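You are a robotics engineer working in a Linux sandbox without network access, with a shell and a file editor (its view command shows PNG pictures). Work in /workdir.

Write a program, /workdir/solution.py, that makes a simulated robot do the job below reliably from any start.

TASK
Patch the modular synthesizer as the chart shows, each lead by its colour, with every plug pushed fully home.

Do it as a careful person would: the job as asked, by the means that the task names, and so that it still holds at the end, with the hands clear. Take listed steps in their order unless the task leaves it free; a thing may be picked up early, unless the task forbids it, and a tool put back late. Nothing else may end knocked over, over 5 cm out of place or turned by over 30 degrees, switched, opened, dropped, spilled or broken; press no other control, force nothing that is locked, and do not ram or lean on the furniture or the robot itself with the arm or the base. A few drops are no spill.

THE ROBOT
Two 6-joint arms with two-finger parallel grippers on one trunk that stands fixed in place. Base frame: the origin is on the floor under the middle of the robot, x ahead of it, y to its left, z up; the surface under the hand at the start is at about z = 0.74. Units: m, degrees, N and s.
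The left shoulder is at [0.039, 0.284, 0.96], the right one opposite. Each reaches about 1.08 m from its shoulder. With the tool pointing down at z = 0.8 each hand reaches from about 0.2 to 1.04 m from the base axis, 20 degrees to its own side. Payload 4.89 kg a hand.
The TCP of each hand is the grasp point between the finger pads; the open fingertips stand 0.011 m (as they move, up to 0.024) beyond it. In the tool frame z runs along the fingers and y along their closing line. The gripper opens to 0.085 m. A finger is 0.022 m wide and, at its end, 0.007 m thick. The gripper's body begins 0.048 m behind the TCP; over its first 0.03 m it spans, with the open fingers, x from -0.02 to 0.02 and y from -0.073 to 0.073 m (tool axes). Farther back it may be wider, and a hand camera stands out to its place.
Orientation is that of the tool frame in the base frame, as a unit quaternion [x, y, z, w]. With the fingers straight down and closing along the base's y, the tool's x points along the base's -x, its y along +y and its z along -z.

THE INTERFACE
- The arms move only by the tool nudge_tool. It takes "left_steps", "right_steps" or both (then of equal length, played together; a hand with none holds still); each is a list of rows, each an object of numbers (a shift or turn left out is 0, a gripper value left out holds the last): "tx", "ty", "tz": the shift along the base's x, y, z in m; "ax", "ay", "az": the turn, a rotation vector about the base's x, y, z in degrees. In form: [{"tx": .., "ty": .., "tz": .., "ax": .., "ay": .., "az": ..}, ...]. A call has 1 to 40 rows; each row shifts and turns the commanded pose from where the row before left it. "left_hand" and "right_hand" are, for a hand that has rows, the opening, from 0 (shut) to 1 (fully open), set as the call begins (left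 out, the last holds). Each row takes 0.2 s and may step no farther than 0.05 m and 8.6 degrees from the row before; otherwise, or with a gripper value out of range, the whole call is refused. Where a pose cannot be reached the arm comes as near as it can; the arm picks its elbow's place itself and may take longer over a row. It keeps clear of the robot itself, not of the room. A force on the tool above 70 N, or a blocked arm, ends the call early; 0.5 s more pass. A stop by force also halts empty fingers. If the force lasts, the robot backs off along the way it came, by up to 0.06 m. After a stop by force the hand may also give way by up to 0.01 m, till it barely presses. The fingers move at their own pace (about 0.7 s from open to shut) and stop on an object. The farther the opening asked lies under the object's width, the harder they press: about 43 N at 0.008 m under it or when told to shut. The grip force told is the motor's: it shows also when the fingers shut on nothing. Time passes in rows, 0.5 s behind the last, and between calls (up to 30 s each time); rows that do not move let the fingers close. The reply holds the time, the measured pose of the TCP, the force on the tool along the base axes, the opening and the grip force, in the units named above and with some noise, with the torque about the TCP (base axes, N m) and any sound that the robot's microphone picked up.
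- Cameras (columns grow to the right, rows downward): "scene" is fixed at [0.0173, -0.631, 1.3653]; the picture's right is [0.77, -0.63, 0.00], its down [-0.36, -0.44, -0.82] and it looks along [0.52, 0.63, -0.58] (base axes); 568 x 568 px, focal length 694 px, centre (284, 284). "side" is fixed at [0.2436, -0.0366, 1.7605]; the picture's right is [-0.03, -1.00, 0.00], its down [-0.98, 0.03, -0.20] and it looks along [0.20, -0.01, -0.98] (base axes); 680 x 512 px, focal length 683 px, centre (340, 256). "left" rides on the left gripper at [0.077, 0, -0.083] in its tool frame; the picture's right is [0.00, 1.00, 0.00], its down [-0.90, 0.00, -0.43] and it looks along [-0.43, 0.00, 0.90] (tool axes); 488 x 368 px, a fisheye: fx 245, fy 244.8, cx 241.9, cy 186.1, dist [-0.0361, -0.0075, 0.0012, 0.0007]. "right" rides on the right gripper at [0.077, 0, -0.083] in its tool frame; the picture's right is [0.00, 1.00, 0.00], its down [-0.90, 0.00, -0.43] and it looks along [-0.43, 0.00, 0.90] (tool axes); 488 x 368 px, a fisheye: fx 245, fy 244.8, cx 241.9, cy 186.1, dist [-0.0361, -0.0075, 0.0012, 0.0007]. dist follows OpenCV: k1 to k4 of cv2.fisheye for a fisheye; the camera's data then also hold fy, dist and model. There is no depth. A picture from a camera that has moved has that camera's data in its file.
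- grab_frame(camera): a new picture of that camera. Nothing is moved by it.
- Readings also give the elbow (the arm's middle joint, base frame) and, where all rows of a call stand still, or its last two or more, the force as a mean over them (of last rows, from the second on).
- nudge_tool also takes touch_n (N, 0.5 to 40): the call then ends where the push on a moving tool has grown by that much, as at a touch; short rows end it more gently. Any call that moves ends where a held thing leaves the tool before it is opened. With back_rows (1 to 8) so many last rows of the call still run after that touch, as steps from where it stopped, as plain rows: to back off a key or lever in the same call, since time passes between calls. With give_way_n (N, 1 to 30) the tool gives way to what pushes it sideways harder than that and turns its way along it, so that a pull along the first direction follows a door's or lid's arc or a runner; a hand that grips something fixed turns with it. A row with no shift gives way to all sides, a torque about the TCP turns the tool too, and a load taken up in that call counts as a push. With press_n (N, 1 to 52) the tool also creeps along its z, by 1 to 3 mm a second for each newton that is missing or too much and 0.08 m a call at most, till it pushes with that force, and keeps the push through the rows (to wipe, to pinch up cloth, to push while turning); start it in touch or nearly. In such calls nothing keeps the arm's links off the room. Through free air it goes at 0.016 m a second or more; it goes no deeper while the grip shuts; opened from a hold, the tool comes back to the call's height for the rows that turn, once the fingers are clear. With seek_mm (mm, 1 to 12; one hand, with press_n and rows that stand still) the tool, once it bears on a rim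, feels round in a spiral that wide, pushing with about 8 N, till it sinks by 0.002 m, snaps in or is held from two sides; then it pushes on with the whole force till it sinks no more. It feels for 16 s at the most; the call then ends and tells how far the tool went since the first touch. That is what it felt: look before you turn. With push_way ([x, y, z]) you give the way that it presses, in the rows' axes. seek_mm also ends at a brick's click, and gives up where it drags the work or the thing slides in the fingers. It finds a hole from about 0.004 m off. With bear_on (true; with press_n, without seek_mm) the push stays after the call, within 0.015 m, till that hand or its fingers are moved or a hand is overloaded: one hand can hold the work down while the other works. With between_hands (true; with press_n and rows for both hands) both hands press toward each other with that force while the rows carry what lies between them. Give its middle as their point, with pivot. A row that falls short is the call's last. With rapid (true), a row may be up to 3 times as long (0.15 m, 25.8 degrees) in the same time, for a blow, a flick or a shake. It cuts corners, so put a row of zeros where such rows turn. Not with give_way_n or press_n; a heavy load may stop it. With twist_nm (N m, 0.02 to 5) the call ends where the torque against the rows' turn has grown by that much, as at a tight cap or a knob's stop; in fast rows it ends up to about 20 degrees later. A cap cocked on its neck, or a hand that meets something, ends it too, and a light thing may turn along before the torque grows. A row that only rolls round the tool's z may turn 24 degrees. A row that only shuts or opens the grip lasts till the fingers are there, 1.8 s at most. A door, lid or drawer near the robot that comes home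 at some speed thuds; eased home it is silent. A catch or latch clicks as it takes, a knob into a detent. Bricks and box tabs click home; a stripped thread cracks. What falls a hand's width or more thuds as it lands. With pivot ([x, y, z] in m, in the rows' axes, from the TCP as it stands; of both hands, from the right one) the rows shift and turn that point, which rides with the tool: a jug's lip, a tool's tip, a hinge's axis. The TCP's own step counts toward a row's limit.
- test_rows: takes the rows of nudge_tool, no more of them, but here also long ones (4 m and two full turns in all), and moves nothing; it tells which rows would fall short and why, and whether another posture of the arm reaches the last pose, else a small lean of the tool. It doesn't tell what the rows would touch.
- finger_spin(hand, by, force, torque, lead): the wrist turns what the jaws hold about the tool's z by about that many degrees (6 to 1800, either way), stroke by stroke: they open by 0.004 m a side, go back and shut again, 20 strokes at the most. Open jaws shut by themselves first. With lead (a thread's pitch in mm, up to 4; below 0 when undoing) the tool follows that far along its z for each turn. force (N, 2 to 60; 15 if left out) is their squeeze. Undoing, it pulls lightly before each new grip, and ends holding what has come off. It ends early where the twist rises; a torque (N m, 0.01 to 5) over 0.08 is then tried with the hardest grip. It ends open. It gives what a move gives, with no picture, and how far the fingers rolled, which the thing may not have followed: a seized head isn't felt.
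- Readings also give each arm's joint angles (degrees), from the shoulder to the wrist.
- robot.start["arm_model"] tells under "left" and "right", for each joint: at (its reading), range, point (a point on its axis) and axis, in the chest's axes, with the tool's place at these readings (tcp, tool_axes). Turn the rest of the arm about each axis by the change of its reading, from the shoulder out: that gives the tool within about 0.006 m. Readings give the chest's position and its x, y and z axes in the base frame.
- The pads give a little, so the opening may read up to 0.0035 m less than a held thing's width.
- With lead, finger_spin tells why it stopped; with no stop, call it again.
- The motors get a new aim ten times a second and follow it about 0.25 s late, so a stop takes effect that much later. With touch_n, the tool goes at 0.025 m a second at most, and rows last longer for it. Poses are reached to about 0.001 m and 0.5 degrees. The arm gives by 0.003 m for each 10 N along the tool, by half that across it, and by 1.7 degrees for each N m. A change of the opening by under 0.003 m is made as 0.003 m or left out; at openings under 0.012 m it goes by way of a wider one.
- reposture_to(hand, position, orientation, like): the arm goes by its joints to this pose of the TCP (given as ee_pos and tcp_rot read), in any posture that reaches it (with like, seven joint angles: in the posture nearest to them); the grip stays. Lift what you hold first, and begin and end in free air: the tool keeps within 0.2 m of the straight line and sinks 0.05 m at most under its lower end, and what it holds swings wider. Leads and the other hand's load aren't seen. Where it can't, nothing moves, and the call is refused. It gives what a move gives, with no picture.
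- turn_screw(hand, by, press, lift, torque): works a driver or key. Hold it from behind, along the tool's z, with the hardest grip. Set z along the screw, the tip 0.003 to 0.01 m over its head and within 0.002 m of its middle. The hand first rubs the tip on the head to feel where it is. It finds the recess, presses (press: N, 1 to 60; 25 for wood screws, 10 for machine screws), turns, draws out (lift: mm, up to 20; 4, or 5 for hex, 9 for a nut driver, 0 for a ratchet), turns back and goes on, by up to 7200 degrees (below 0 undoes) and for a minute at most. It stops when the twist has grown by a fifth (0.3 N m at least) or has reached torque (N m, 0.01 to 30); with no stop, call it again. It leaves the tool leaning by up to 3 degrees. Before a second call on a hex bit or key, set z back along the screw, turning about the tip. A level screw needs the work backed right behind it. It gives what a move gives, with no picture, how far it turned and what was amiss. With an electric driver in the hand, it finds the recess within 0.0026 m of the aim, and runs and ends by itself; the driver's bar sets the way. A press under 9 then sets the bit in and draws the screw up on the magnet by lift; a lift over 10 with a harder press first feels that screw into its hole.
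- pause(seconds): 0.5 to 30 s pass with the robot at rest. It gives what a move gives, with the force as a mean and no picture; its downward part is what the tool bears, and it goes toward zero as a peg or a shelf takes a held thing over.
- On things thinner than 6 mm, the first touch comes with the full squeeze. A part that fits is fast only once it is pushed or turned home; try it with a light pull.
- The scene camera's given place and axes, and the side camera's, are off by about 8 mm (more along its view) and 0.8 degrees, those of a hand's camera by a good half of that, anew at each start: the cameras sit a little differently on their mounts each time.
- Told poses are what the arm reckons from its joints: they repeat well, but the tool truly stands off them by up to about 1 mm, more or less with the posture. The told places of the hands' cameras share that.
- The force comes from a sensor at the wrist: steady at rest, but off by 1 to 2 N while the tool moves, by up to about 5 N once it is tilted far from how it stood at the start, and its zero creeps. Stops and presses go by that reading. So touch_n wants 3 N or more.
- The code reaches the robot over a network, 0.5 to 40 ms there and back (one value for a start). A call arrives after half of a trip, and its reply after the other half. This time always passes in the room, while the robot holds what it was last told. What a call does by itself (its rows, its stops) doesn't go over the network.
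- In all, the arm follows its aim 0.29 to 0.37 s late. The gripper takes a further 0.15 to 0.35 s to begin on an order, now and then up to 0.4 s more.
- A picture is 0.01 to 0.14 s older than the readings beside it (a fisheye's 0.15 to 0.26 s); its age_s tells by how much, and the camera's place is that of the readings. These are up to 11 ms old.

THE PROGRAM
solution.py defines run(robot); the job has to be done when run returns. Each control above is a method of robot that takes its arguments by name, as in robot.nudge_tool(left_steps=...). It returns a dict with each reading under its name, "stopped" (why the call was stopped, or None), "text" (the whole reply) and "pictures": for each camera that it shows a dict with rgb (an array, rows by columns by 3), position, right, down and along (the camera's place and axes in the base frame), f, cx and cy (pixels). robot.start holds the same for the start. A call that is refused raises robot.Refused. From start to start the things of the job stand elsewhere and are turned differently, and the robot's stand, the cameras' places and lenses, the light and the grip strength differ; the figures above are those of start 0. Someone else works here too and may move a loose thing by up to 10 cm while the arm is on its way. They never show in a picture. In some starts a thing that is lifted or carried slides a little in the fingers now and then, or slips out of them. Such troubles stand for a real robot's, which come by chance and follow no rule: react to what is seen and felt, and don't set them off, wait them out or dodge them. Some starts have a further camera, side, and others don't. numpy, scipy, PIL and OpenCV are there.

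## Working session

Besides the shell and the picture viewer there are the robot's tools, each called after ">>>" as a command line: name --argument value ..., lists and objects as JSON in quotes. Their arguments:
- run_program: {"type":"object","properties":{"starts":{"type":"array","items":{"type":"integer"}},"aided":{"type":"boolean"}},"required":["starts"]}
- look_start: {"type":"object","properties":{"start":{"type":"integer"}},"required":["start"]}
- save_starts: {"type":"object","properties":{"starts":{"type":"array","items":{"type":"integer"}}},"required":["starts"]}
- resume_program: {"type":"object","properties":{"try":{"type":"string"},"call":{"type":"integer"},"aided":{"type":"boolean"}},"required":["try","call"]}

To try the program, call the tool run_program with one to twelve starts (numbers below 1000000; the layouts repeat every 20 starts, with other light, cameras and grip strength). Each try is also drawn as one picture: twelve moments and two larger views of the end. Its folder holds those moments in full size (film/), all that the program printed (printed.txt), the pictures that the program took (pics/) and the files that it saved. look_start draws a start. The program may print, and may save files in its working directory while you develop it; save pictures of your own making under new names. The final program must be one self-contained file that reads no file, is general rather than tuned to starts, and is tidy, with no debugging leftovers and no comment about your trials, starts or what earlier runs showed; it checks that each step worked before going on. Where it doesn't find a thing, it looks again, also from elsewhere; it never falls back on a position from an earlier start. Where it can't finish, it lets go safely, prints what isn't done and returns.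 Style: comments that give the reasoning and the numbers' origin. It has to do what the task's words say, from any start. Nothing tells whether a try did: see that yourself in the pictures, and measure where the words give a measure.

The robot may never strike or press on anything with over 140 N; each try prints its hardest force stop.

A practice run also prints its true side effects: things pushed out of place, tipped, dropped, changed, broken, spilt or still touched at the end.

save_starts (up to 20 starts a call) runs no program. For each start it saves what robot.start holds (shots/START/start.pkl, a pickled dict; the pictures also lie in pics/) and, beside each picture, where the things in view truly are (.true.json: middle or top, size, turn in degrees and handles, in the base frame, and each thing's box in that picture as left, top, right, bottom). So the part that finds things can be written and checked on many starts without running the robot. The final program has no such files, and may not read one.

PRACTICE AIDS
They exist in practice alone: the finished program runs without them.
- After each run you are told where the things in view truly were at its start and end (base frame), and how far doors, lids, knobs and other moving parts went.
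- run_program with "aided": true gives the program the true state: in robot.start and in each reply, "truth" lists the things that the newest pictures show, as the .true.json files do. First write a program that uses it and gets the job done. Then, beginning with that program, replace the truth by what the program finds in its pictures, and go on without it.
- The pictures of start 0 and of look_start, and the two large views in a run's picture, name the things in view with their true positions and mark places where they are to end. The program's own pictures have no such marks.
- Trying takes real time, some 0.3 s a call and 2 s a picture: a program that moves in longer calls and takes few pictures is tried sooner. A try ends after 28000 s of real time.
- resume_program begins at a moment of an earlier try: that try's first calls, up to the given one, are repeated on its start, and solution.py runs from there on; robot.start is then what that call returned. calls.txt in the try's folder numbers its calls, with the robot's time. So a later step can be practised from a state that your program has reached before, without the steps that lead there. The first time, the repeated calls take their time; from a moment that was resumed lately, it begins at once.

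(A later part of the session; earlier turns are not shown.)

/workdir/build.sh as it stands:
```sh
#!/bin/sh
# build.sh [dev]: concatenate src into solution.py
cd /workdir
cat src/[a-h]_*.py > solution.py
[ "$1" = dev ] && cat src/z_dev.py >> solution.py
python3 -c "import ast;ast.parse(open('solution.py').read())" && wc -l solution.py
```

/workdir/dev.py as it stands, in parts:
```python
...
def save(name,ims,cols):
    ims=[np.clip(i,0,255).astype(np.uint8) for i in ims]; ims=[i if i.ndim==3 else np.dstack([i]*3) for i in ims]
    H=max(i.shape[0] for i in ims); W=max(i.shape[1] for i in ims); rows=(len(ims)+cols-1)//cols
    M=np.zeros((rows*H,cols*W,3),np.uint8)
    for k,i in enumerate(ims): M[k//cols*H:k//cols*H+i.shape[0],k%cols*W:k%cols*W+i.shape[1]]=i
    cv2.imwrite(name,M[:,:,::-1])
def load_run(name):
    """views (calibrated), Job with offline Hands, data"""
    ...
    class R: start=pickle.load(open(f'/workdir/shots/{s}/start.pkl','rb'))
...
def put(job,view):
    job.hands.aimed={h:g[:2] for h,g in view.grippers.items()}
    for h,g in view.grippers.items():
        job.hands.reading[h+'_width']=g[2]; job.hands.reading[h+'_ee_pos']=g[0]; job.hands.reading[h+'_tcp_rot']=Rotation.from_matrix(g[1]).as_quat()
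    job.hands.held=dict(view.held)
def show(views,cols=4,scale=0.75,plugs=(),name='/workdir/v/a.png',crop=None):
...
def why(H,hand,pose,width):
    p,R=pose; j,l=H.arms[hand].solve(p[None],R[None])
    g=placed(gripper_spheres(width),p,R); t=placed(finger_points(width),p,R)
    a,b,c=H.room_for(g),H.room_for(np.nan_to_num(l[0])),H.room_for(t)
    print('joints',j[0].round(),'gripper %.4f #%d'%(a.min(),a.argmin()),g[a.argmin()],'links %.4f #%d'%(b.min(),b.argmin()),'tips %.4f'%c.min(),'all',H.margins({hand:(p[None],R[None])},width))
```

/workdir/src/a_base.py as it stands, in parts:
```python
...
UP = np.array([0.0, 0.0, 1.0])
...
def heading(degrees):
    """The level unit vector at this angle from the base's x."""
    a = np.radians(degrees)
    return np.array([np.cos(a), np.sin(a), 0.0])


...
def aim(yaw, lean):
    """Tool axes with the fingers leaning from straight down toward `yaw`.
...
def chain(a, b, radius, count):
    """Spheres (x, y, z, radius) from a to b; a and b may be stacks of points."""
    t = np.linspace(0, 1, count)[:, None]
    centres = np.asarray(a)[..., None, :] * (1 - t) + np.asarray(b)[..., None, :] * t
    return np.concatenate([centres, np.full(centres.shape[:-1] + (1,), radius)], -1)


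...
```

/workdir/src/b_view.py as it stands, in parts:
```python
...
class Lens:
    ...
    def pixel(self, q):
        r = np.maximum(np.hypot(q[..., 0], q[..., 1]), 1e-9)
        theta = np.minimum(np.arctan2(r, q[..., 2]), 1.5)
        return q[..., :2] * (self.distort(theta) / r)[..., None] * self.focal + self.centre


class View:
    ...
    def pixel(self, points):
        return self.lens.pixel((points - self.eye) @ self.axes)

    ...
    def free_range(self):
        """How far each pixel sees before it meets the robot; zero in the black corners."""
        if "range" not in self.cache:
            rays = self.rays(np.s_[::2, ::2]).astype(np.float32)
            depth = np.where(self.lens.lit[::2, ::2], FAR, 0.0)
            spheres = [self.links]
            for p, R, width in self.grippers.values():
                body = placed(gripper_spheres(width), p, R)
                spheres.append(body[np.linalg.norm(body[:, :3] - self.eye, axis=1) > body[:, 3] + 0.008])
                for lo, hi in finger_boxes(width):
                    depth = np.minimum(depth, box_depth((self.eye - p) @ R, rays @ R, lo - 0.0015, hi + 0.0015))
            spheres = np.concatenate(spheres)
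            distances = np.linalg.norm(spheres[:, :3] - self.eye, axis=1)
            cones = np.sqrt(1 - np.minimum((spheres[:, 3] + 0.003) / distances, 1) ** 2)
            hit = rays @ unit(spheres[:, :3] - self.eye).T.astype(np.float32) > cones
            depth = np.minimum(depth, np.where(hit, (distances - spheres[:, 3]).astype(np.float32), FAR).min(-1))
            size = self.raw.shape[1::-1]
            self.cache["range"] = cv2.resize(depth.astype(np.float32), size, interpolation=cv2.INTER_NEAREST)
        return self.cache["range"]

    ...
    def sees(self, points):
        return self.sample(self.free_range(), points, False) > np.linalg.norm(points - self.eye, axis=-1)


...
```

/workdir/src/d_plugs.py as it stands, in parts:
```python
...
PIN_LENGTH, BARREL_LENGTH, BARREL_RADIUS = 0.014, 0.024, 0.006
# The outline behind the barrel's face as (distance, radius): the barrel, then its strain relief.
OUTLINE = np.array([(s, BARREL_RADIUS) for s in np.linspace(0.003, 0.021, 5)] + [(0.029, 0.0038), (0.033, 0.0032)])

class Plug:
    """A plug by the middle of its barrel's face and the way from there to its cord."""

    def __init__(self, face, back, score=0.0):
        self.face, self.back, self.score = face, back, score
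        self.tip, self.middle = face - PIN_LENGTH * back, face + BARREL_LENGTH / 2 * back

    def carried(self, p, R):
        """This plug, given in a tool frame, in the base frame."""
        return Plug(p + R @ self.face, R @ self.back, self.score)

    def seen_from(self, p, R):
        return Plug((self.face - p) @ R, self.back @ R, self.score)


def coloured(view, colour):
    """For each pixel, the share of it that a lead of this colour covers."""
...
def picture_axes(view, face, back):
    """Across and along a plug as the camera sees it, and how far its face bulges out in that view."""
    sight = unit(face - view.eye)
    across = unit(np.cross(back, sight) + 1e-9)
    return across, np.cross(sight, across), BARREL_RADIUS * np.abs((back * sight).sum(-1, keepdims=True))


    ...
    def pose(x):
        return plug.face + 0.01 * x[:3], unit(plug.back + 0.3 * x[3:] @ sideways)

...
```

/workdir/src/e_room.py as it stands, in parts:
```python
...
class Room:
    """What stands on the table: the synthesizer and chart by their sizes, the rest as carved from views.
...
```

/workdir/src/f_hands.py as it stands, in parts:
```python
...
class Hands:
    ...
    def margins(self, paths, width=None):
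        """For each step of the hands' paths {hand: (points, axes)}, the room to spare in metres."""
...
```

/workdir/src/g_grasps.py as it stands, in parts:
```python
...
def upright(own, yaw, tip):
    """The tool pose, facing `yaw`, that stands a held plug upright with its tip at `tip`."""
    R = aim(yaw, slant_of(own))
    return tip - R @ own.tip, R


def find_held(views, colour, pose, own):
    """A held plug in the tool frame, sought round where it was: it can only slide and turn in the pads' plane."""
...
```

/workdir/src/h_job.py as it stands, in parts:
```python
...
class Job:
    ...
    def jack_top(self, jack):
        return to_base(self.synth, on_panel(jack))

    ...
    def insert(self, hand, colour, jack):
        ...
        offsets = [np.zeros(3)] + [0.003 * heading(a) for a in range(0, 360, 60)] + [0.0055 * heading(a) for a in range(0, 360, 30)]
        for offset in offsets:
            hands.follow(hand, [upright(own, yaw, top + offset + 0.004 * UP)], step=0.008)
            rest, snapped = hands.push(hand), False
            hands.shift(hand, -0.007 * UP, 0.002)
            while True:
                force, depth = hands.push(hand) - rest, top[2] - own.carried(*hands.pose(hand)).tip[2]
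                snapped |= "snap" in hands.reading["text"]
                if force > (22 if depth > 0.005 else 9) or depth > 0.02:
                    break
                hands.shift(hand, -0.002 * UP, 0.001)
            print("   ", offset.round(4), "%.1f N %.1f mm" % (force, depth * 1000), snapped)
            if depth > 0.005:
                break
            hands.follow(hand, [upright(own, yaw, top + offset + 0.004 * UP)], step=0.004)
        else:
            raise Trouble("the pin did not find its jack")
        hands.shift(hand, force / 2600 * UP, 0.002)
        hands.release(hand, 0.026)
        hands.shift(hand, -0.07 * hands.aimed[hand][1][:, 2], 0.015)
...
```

>>> run_program --starts '[0]' --aided true

```text
start 0: the program ran to its end; ended at 254 s after 157 calls; force stops 0; side effects: ms red lead a is still touched; picture: runs/013_start0/film.png
truly, at the start (base frame, m): yellow lead middle [0.35, 0.212, 0.743]; yellow plug middle [0.251, 0.189, 0.746], turned -66.0 degrees; yellow plug middle [0.268, 0.153, 0.746], turned -66.0 degrees; green lead middle [0.513, -0.376, 0.743]; green plug middle [0.438, -0.306, 0.746], turned -122.0 degrees; green plug middle [0.417, -0.34, 0.746], turned -122.0 degrees; red lead middle [0.537, 0.312, 0.743]; red plug middle [0.435, 0.32, 0.746], turned -83.0 degrees; red plug middle [0.44, 0.28, 0.746], turned -83.0 degrees; blue lead middle [0.409, -0.173, 0.743]; blue plug middle [0.312, -0.142, 0.746], turned -96.0 degrees; blue plug middle [0.308, -0.182, 0.746], turned -96.0 degrees; orange lead middle [0.223, -0.15, 0.743]; orange plug middle [0.277, -0.064, 0.746], turned 159.0 degrees; orange plug middle [0.24, -0.05, 0.746], turned 159.0 degrees; polish bottle middle [0.545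, 0.375, 0.795], turned -75.0 degrees
truly, at the end (base frame, m): yellow lead middle [0.35, 0.212, 0.743]; yellow plug middle [0.251, 0.189, 0.746], turned -66.0 degrees; yellow plug middle [0.268, 0.153, 0.746], turned -66.0 degrees; green lead middle [0.513, -0.376, 0.743]; green plug middle [0.438, -0.306, 0.746], turned -122.0 degrees; green plug middle [0.417, -0.34, 0.746], turned -122.0 degrees; red lead middle [0.519, -0.019, 0.899]; red plug middle [0.519, -0.083, 0.818], turned 69.0 degrees; red plug middle [0.486, 0.029, 0.803], turned -109.0 degrees; blue lead middle [0.409, -0.173, 0.743]; blue plug middle [0.312, -0.142, 0.746], turned -96.0 degrees; blue plug middle [0.308, -0.182, 0.746], turned -96.0 degrees; orange lead middle [0.223, -0.15, 0.743]; orange plug middle [0.277, -0.064, 0.746], turned 159.0 degrees; orange plug middle [0.24, -0.05, 0.746], turned 159.0 degrees; modular synthesizer middle [0.503, -0.025, 0.772], turned -77.0 degrees
red
  take c49 v23 left [0.43  0.279 0.746] 0.99 err [-0.1 -0.2  0. ] tilt 90/90 cost -0.55 slant 45 skew 20
  take c63 v26 right [ 0.388 -0.003  0.94 ] 0.98 err [ 1.2  0.2 -0.5] tilt 6/3 cost -1.26 slant 45 skew 0
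  insert c67 left (1, 'rear')
   held v27 [ 6.7 -0.  34.3] slant 43.5 score 0.97 err [-1.3 -0.1  0.6] tilt 2/2 | before err [-0.9 -0.1  0.9] tilt 0/2
   agree 17 [ 0.5024 -0.0254 12.6943] True
    [0. 0. 0.] 22.8 N 13.0 mm True
  insert c88 right (3, 'rear')
   held v31 [11.7 -0.2 28.2] slant 40.2 score 0.93 err [-1.5 -0.7 -0.6] tilt 5/3 | before err [ 0.9  1.  -1.1] tilt 0/3
   agree 15 [ 0.5026 -0.0254 12.6985] True
    [0. 0. 0.] 9.2 N 3.9 mm False
    [0.003 0.    0.   ] 12.2 N 0.3 mm False
    [0.0015 0.0026 0.    ] 12.6 N 0.4 mm False
    [-0.0015  0.0026  0.    ] 9.6 N 3.8 mm False
    [-0.003  0.     0.   ] 10.0 N 0.0 mm False
    [-0.0015 -0.0026  0.    ] 9.7 N 0.2 mm False
    [ 0.0015 -0.0026  0.    ] 9.4 N 0.1 mm False
    [0.0055 0.     0.    ] 9.4 N 0.5 mm False
    [0.0048 0.0027 0.    ] 9.4 N 0.2 mm False
    [0.0028 0.0048 0.    ] 9.6 N 0.2 mm False
    [0.     0.0055 0.    ] 11.7 N 0.0 mm False
    [-0.0027  0.0048  0.    ] 12.0 N 0.2 mm False
    [-0.0048  0.0027  0.    ] 12.3 N 0.1 mm False
    [-0.0055  0.      0.    ] 11.8 N 0.4 mm False
    [-0.0048 -0.0028  0.    ] 11.3 N 0.4 mm False
    [-0.0028 -0.0048  0.    ] 11.9 N 0.6 mm False
    [-0.     -0.0055  0.    ] 11.7 N 0.5 mm False
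    [ 0.0028 -0.0048  0.    ] 12.2 N 0.4 mm False
    [ 0.0048 -0.0028  0.    ] 12.1 N 0.4 mm False
Traceback (most recent call last):
  File "solution.py", line 1259, in run
    try: _run(spy)
         ~~~~^^^^^
  File "solution.py", line 1207, in run
    job.patch(colour, jacks)
    ~~~~~~~~~^^^^^^^^^^^^^^^
  File "solution.py", line 1182, in patch
    self.insert(hand, colour, jack)
    ~~~~~~~~~~~^^^^^^^^^^^^^^^^^^^^
  File "solution.py", line 1246, in g
    r=f(*a,**k)
  File "solution.py", line 1168, in insert
    raise Trouble("the pin did not find its jack")
<run_path>.Trouble: the pin did not find its jack

calls 157 views 35 cpu 13 t 253.6
```

```bash
cd /workdir; cat > t8.py <<'EOF'
exec(open('dev.py').read())
vs,job=load_run('013_start0')
ims=[]
for k,hand in ((27,'left'),(31,'right')):
    V=vs[k:k+2]; pose=V[0].grippers[hand][:2]; own=V[0].held[hand]
    q=find_held(V,'red',pose,own).carried(*pose)
    print([t for t in V[0].truth if t['name']=='red plug'],q.back)
    for v in V:
        n=130 if v.hand==hand else 80; sc=390/n
        c=np.round(v.pixel(q.middle)); off=c-(n-1)/2
        for img in (np.clip(v.rgb*200,0,255),np.dstack([coloured(v,'red')*255,(v.free_range()>np.linalg.norm(q.middle-v.eye))*60.,coloured(v,'red')*255])):
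            im=cv2.resize(cv2.getRectSubPix(img.astype(np.uint8),(n,n),tuple(map(float,c))),None,fx=sc,fy=sc,interpolation=cv2.INTER_CUBIC)
            ac,al,b=picture_axes(v,q.face,q.back)
            for P in [q.tip,q.face]+[q.face+s*q.back+k*r*ac for s,r in OUTLINE for k in (-1,1)]:
                cv2.circle(im,tuple(int(round(x)) for x in (v.pixel(P)-off+0.5)*sc-0.5),2,(0,255,255) if v.sees(P[None])[0] else (255,255,0),-1)
            ims.append(im)
save('v/a.png',ims,4)
EOF
python3 t8.py
```

```text
[{'name': 'red plug', 'centre': [0.512, -0.109, 0.947], 'size': [0.012, 0.012, 0.049], 'yaw': 69.0, 'tilt': 3, 'foot_top_z': [0.922, 0.972]}, {'name': 'red plug', 'centre': [0.486, 0.029, 0.956], 'size': [0.012, 0.012, 0.049], 'yaw': -94.0, 'tilt': 2, 'foot_top_z': [0.931, 0.98]}] [-0.0278  0.0058  0.9996]
[{'name': 'red plug', 'centre': [0.512, -0.082, 0.957], 'size': [0.012, 0.012, 0.049], 'yaw': 69.0, 'tilt': 3, 'foot_top_z': [0.932, 0.982]}, {'name': 'red plug', 'centre': [0.486, 0.029, 0.803], 'size': [0.012, 0.012, 0.049], 'yaw': -108.0, 'tilt': 0, 'foot_top_z': [0.778, 0.827]}] [-0.0697 -0.0419  0.9967]
```

View /workdir/v/a.png

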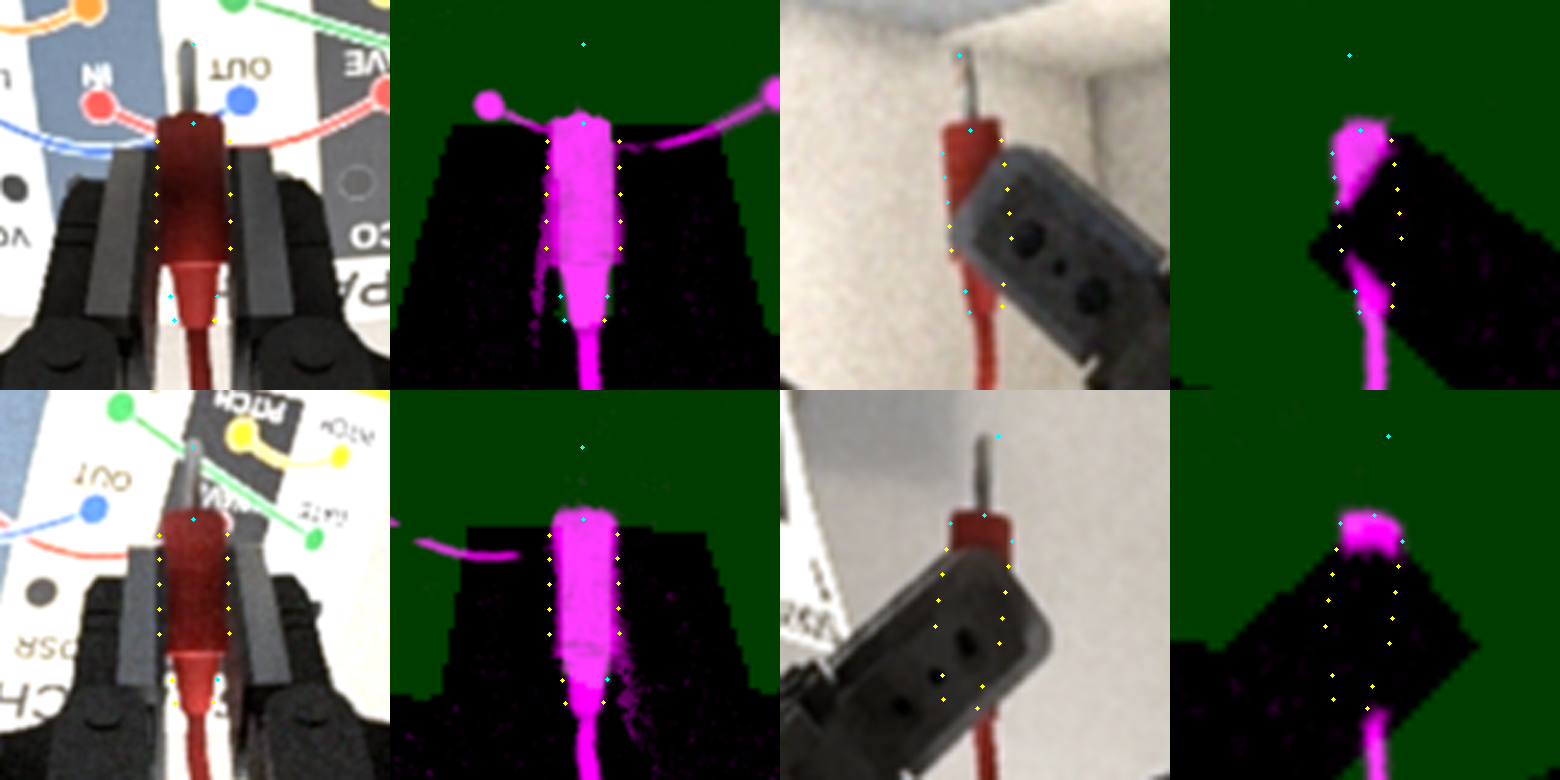

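```bash
cd /workdir; python3 - <<'EOF'
s=open('src/d_plugs.py').read()
a=s.index('# The outline behind'); b=s.index('class Plug')
s=s[:a]+'''# The outline as (distance behind the barrel's face, radius): barrel, strain relief, start of the cord.
OUTLINE = np.array([(s, BARREL_RADIUS) for s in (0.002, 0.004, 0.008, 0.012, 0.017, 0.021)]
                   + [(0.029, 0.0038), (0.033, 0.0032), (0.038, 0.0022), (0.041, 0.0022)])


'''+s[b:]
open('src/d_plugs.py','w').write(s)
s=open('src/b_view.py').read()
s=s.replace("lo - 0.0015, hi + 0.0015","lo - 0.0005, hi + 0.0005")
open('src/b_view.py','w').write(s)
s=open('src/h_job.py').read()
s=s.replace("22 if depth > 0.005 else 9","22 if depth > 0.0025 else 9")
s=s.replace('''            print("   ", offset.round(4), "%.1f N %.1f mm" % (force, depth * 1000), snapped)''','''            print("   ", offset[:2].round(4), "%.1f N %.1f mm" % (force, depth * 1000), snapped, ((own.carried(*hands.pose(hand)).tip - top)[:2] * 1000).round(1))''')
open('src/h_job.py','w').write(s)
EOF
python3 t8.py; ./build.sh dev
```

```text
[{'name': 'red plug', 'centre': [0.512, -0.109, 0.947], 'size': [0.012, 0.012, 0.049], 'yaw': 69.0, 'tilt': 3, 'foot_top_z': [0.922, 0.972]}, {'name': 'red plug', 'centre': [0.486, 0.029, 0.956], 'size': [0.012, 0.012, 0.049], 'yaw': -94.0, 'tilt': 2, 'foot_top_z': [0.931, 0.98]}] [-0.0175  0.0046  0.9998]
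[{'name': 'red plug', 'centre': [0.512, -0.082, 0.957], 'size': [0.012, 0.012, 0.049], 'yaw': 69.0, 'tilt': 3, 'foot_top_z': [0.932, 0.982]}, {'name': 'red plug', 'centre': [0.486, 0.029, 0.803], 'size': [0.012, 0.012, 0.049], 'yaw': -108.0, 'tilt': 0, 'foot_top_z': [0.778, 0.827]}] [0.0473 0.0335 0.9983]
1264 solution.py
```

>>> run_program --starts '[0]' --aided true

```text
start 0: the program ran to its end; ended at 285 s after 166 calls; force stops 0; side effects: ms blue lead b is still touched; picture: runs/014_start0/film.png
truly, at the start (base frame, m): yellow lead middle [0.35, 0.212, 0.743]; yellow plug middle [0.251, 0.189, 0.746], turned -66.0 degrees; yellow plug middle [0.268, 0.153, 0.746], turned -66.0 degrees; green lead middle [0.513, -0.376, 0.743]; green plug middle [0.438, -0.306, 0.746], turned -122.0 degrees; green plug middle [0.417, -0.34, 0.746], turned -122.0 degrees; red lead middle [0.537, 0.312, 0.743]; red plug middle [0.435, 0.32, 0.746], turned -83.0 degrees; red plug middle [0.44, 0.28, 0.746], turned -83.0 degrees; blue lead middle [0.409, -0.173, 0.743]; blue plug middle [0.312, -0.142, 0.746], turned -96.0 degrees; blue plug middle [0.308, -0.182, 0.746], turned -96.0 degrees; orange lead middle [0.223, -0.15, 0.743]; orange plug middle [0.277, -0.064, 0.746], turned 159.0 degrees; orange plug middle [0.24, -0.05, 0.746], turned 159.0 degrees; polish bottle middle [0.545, 0.375, 0.795], turned -75.0 degrees
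truly, at the end (base frame, m): yellow lead middle [0.35, 0.212, 0.743]; yellow plug middle [0.251, 0.189, 0.746], turned -66.0 degrees; yellow plug middle [0.268, 0.153, 0.746], turned -66.0 degrees; green lead middle [0.513, -0.376, 0.743]; green plug middle [0.438, -0.306, 0.746], turned -122.0 degrees; green plug middle [0.417, -0.34, 0.746], turned -122.0 degrees; red lead middle [0.539, -0.017, 0.878]; red plug middle [0.51, -0.08, 0.803], turned 63.0 degrees; red plug middle [0.486, 0.029, 0.803], turned -111.0 degrees; blue lead middle [0.553, -0.083, 0.915]; blue plug middle [0.498, -0.026, 0.803], turned 168.0 degrees; blue plug middle [0.522, -0.134, 0.954], turned -61.0 degrees; orange lead middle [0.223, -0.15, 0.743]; orange plug middle [0.277, -0.064, 0.746], turned 159.0 degrees; orange plug middle [0.24, -0.05, 0.746], turned 159.0 degrees; modular synthesizer middle [0.503, -0.025, 0.772], turned -78.0 degrees
red
  take c49 v23 left [0.43  0.278 0.746] 0.99 err [-0.  -0.4  0. ] tilt 90/90 cost -0.47 slant 45 skew 20
  take c63 v26 right [0.39  0.003 0.939] 0.98 err [ 0.4  0.1 -0.1] tilt 5/3 cost -1.26 slant 45 skew 0
  insert c67 left (1, 'rear')
   held v27 [ 8.8 -0.1 34.4] slant 44.4 score 0.81 err [-2.   0.   0.7] tilt 1/4 | before err [-0.2 -0.1  2.5] tilt 0/4
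   agree 17 [ 0.5025 -0.0254 12.737 ] True
    [0. 0.] 23.0 N 13.1 mm True [0.3 0.5]
  insert c88 right (3, 'rear')
   held v31 [12.6 -0.3 29.3] slant 47.2 score 0.96 err [-0.7 -0.5 -0.8] tilt 2/2 | before err [0.4 0.6 0. ] tilt 0/2
   agree 14 [ 0.5027 -0.0254 12.728 ] True
    [0. 0.] 22.1 N 14.3 mm True [ 0.2 -0.1]
blue
  take c124 v42 right [ 0.298 -0.181  0.746] 0.99 err [ 0.5 -0.1  0. ] tilt 90/90 cost -0.55 slant 45 skew 20
  take c138 v45 left [0.382 0.02  0.945] 0.87 err [-0.5 -1.1  0.2] tilt 3/4 cost -1.26 slant 45 skew 0
  insert c142 left (2, 'rear')
   held v46 [10.6 -0.1 28.2] slant 48.2 score 0.96 err [-2.1 -0.   0.6] tilt 3/3 | before err [-1.4  0.  -0.7] tilt 0/3
   agree 15 [ 0.5018 -0.0253 12.4658] True
    [0. 0.] 24.7 N 13.5 mm True [-1.5  1. ]
  insert c163 right (4, 'rear')
   held v50 [ 7.9 -0.2 34.8] slant 47.1 score 0.97 err [-0.1 -1.   0.9] tilt 2/5 | before err [ 0.1 -0.7  2.3] tilt 0/5
   agree 15 [ 0.5021 -0.0252 12.493 ] True
Traceback (most recent call last):
  File "solution.py", line 1260, in run
    try: _run(spy)
         ~~~~^^^^^
  File "solution.py", line 1208, in run
    job.patch(colour, jacks)
    ~~~~~~~~~^^^^^^^^^^^^^^^
  File "solution.py", line 1183, in patch
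    self.insert(hand, colour, jack)
    ~~~~~~~~~~~^^^^^^^^^^^^^^^^^^^^
  File "solution.py", line 1247, in g
    r=f(*a,**k)
  File "solution.py", line 1150, in insert
    yaw = self.bring(hand, self.jack_top(jack) + 0.02 * UP, (35, 50, 20, 65, 5), 0.10)
  File "solution.py", line 1141, in bring
    raise Trouble("no room for both hands over the panel")
<run_path>.Trouble: no room for both hands over the panel

calls 166 views 52 cpu 22 t 284.8
```

```bash
cd /workdir; cat > t8.py <<'EOF'
exec(open('dev.py').read())
vs,job=load_run('014_start0')
put(job,vs[51]); H=job.hands; H.room=Room(vs[35:42],job.synth,job.chart)
H.fixtures=np.concatenate([chain(job.jack_top(j), job.jack_top(j) + 0.04 * UP, 0.007, 5) for j in [(1,'rear'),(2,'rear'),(3,'rear')]])
own=H.held['right']; hand='right'
for yaw in (35,50,20,65):
    goal=upright(own,job.synth[2]+yaw,job.jack_top((4,'rear'))+0.02*UP)
    why(H,hand,goal,0.012)
    for out, turned in ((0.15, 20), (0.15, 35), (0.17, 50)):
        b=goal[0]+out*heading(job.synth[2]+90)+0.1*UP; R=aim(job.synth[2]-turned,45)
        print('   ',H.margins({hand:(goal[0][None],goal[1][None]),'left':(b[None],R[None])}))
print(H.aimed)
show(vs[35:39]+vs[46:52],4,0.8)
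EOF
python3 t8.py
```

```text
joints [  2.  23. 144. 202.  60. -36.] gripper 0.0643 #12 [ 0.4751 -0.1453  0.8738  0.013 ] links 0.0023 #13 tips 0.0335 all [-0.0017]
    [-0.0017]
    [-0.0017]
    [-0.0017]
joints [ -3.  20. 141. 184.  50. -57.] gripper 0.0452 #8 [ 0.4344 -0.3036  1.0244  0.04  ] links -0.0014 #14 tips 0.0309 all [-0.0054]
    [-0.0054]
    [-0.0054]
    [-0.0054]
joints [  9.  25. 144. 212.  73. -17.] gripper 0.0556 #12 [ 0.4741 -0.1328  0.8738  0.013 ] links -0.0008 #13 tips 0.0319 all [-0.0048]
    [-0.0048]
    [-0.0048]
    [-0.0048]
joints [ -5.  18. 135. 161.  45. -79.] gripper 0.0318 #8 [ 0.4809 -0.3205  1.0244  0.04  ] links -0.0301 #14 tips 0.0285 all [-0.0341]
    [-0.0341]
    [-0.0341]
    [-0.0341]
{'left': (array([0.4721, 0.0034, 0.963 ]), array([[-0.6988,  0.1334,  0.7028],
       [ 0.0951,  0.9911, -0.0936],
       [-0.709 ,  0.0014, -0.7052]])), 'right': (array([ 0.5045, -0.1453,  0.9746]), array([[-0.5965, -0.538 ,  0.5956],
       [-0.3809,  0.8429,  0.3799],
       [-0.7065, -0.0003, -0.7077]]))}
```

View /workdir/v/a.png

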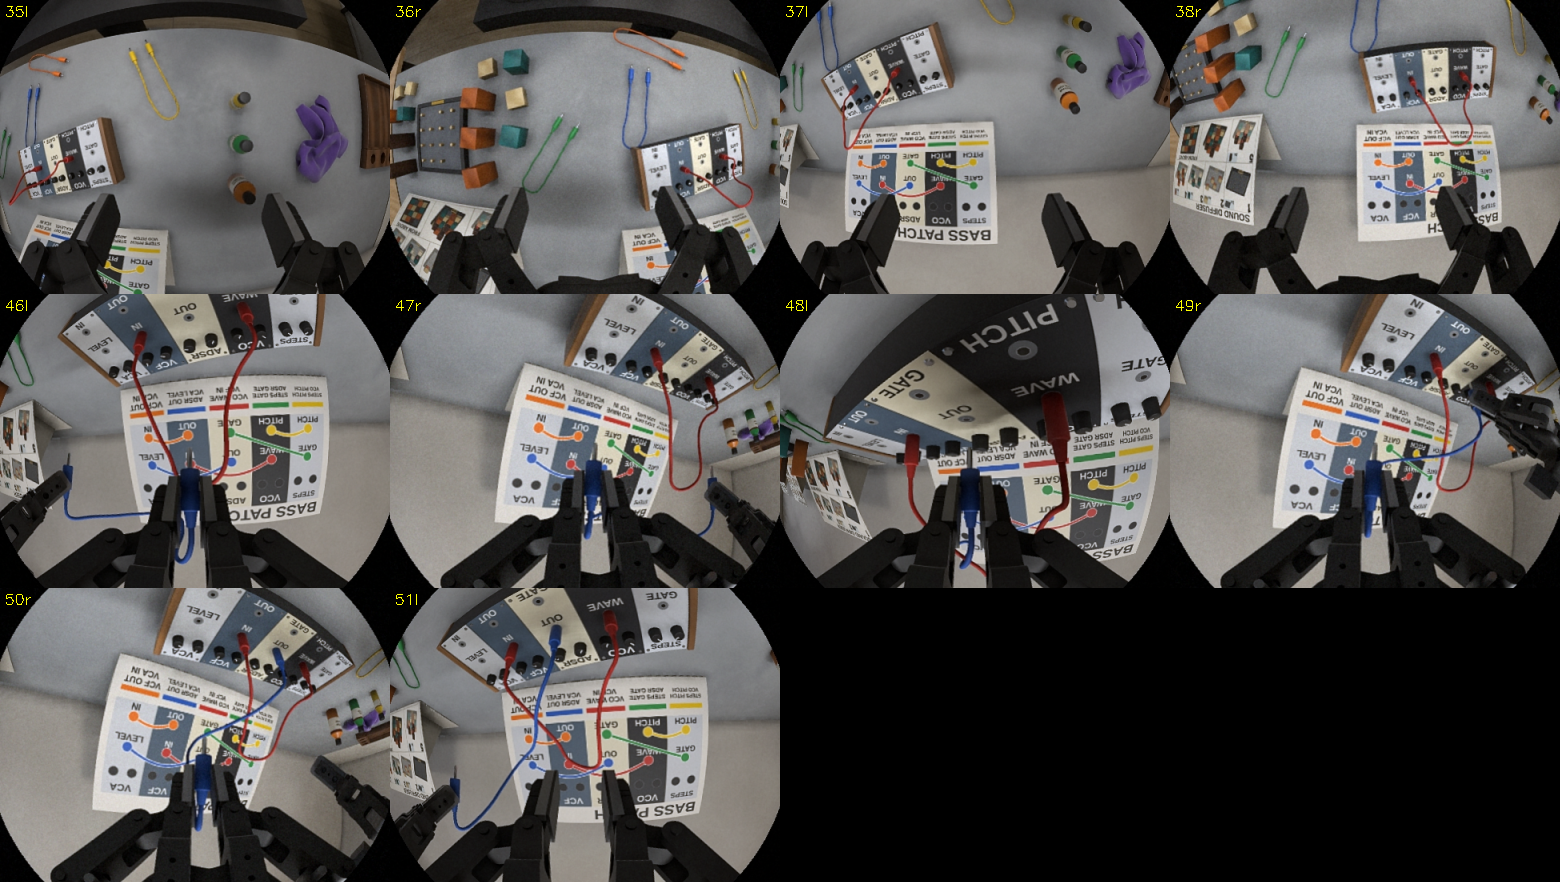

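```bash
cd /workdir && ls && wc -l src/[a-h]_*.py src/z_dev.py
```

```text
build.sh
dev.py
e1.py
e2.py
e3.py
e4.py
e5.py
e6.py
e7.py
explib.py
lib0.py
mont.py
pics
runs
shots
solution.py
src
start0
t1.py
t2.py
t3.py
t4.py
t5.py
t6.py
t7.py
t8.py
v
  158 src/a_base.py
  113 src/b_view.py
  197 src/c_boards.py
  169 src/d_plugs.py
   98 src/e_room.py
  173 src/f_hands.py
   81 src/g_grasps.py
  220 src/h_job.py
   55 src/z_dev.py
 1264 total
```

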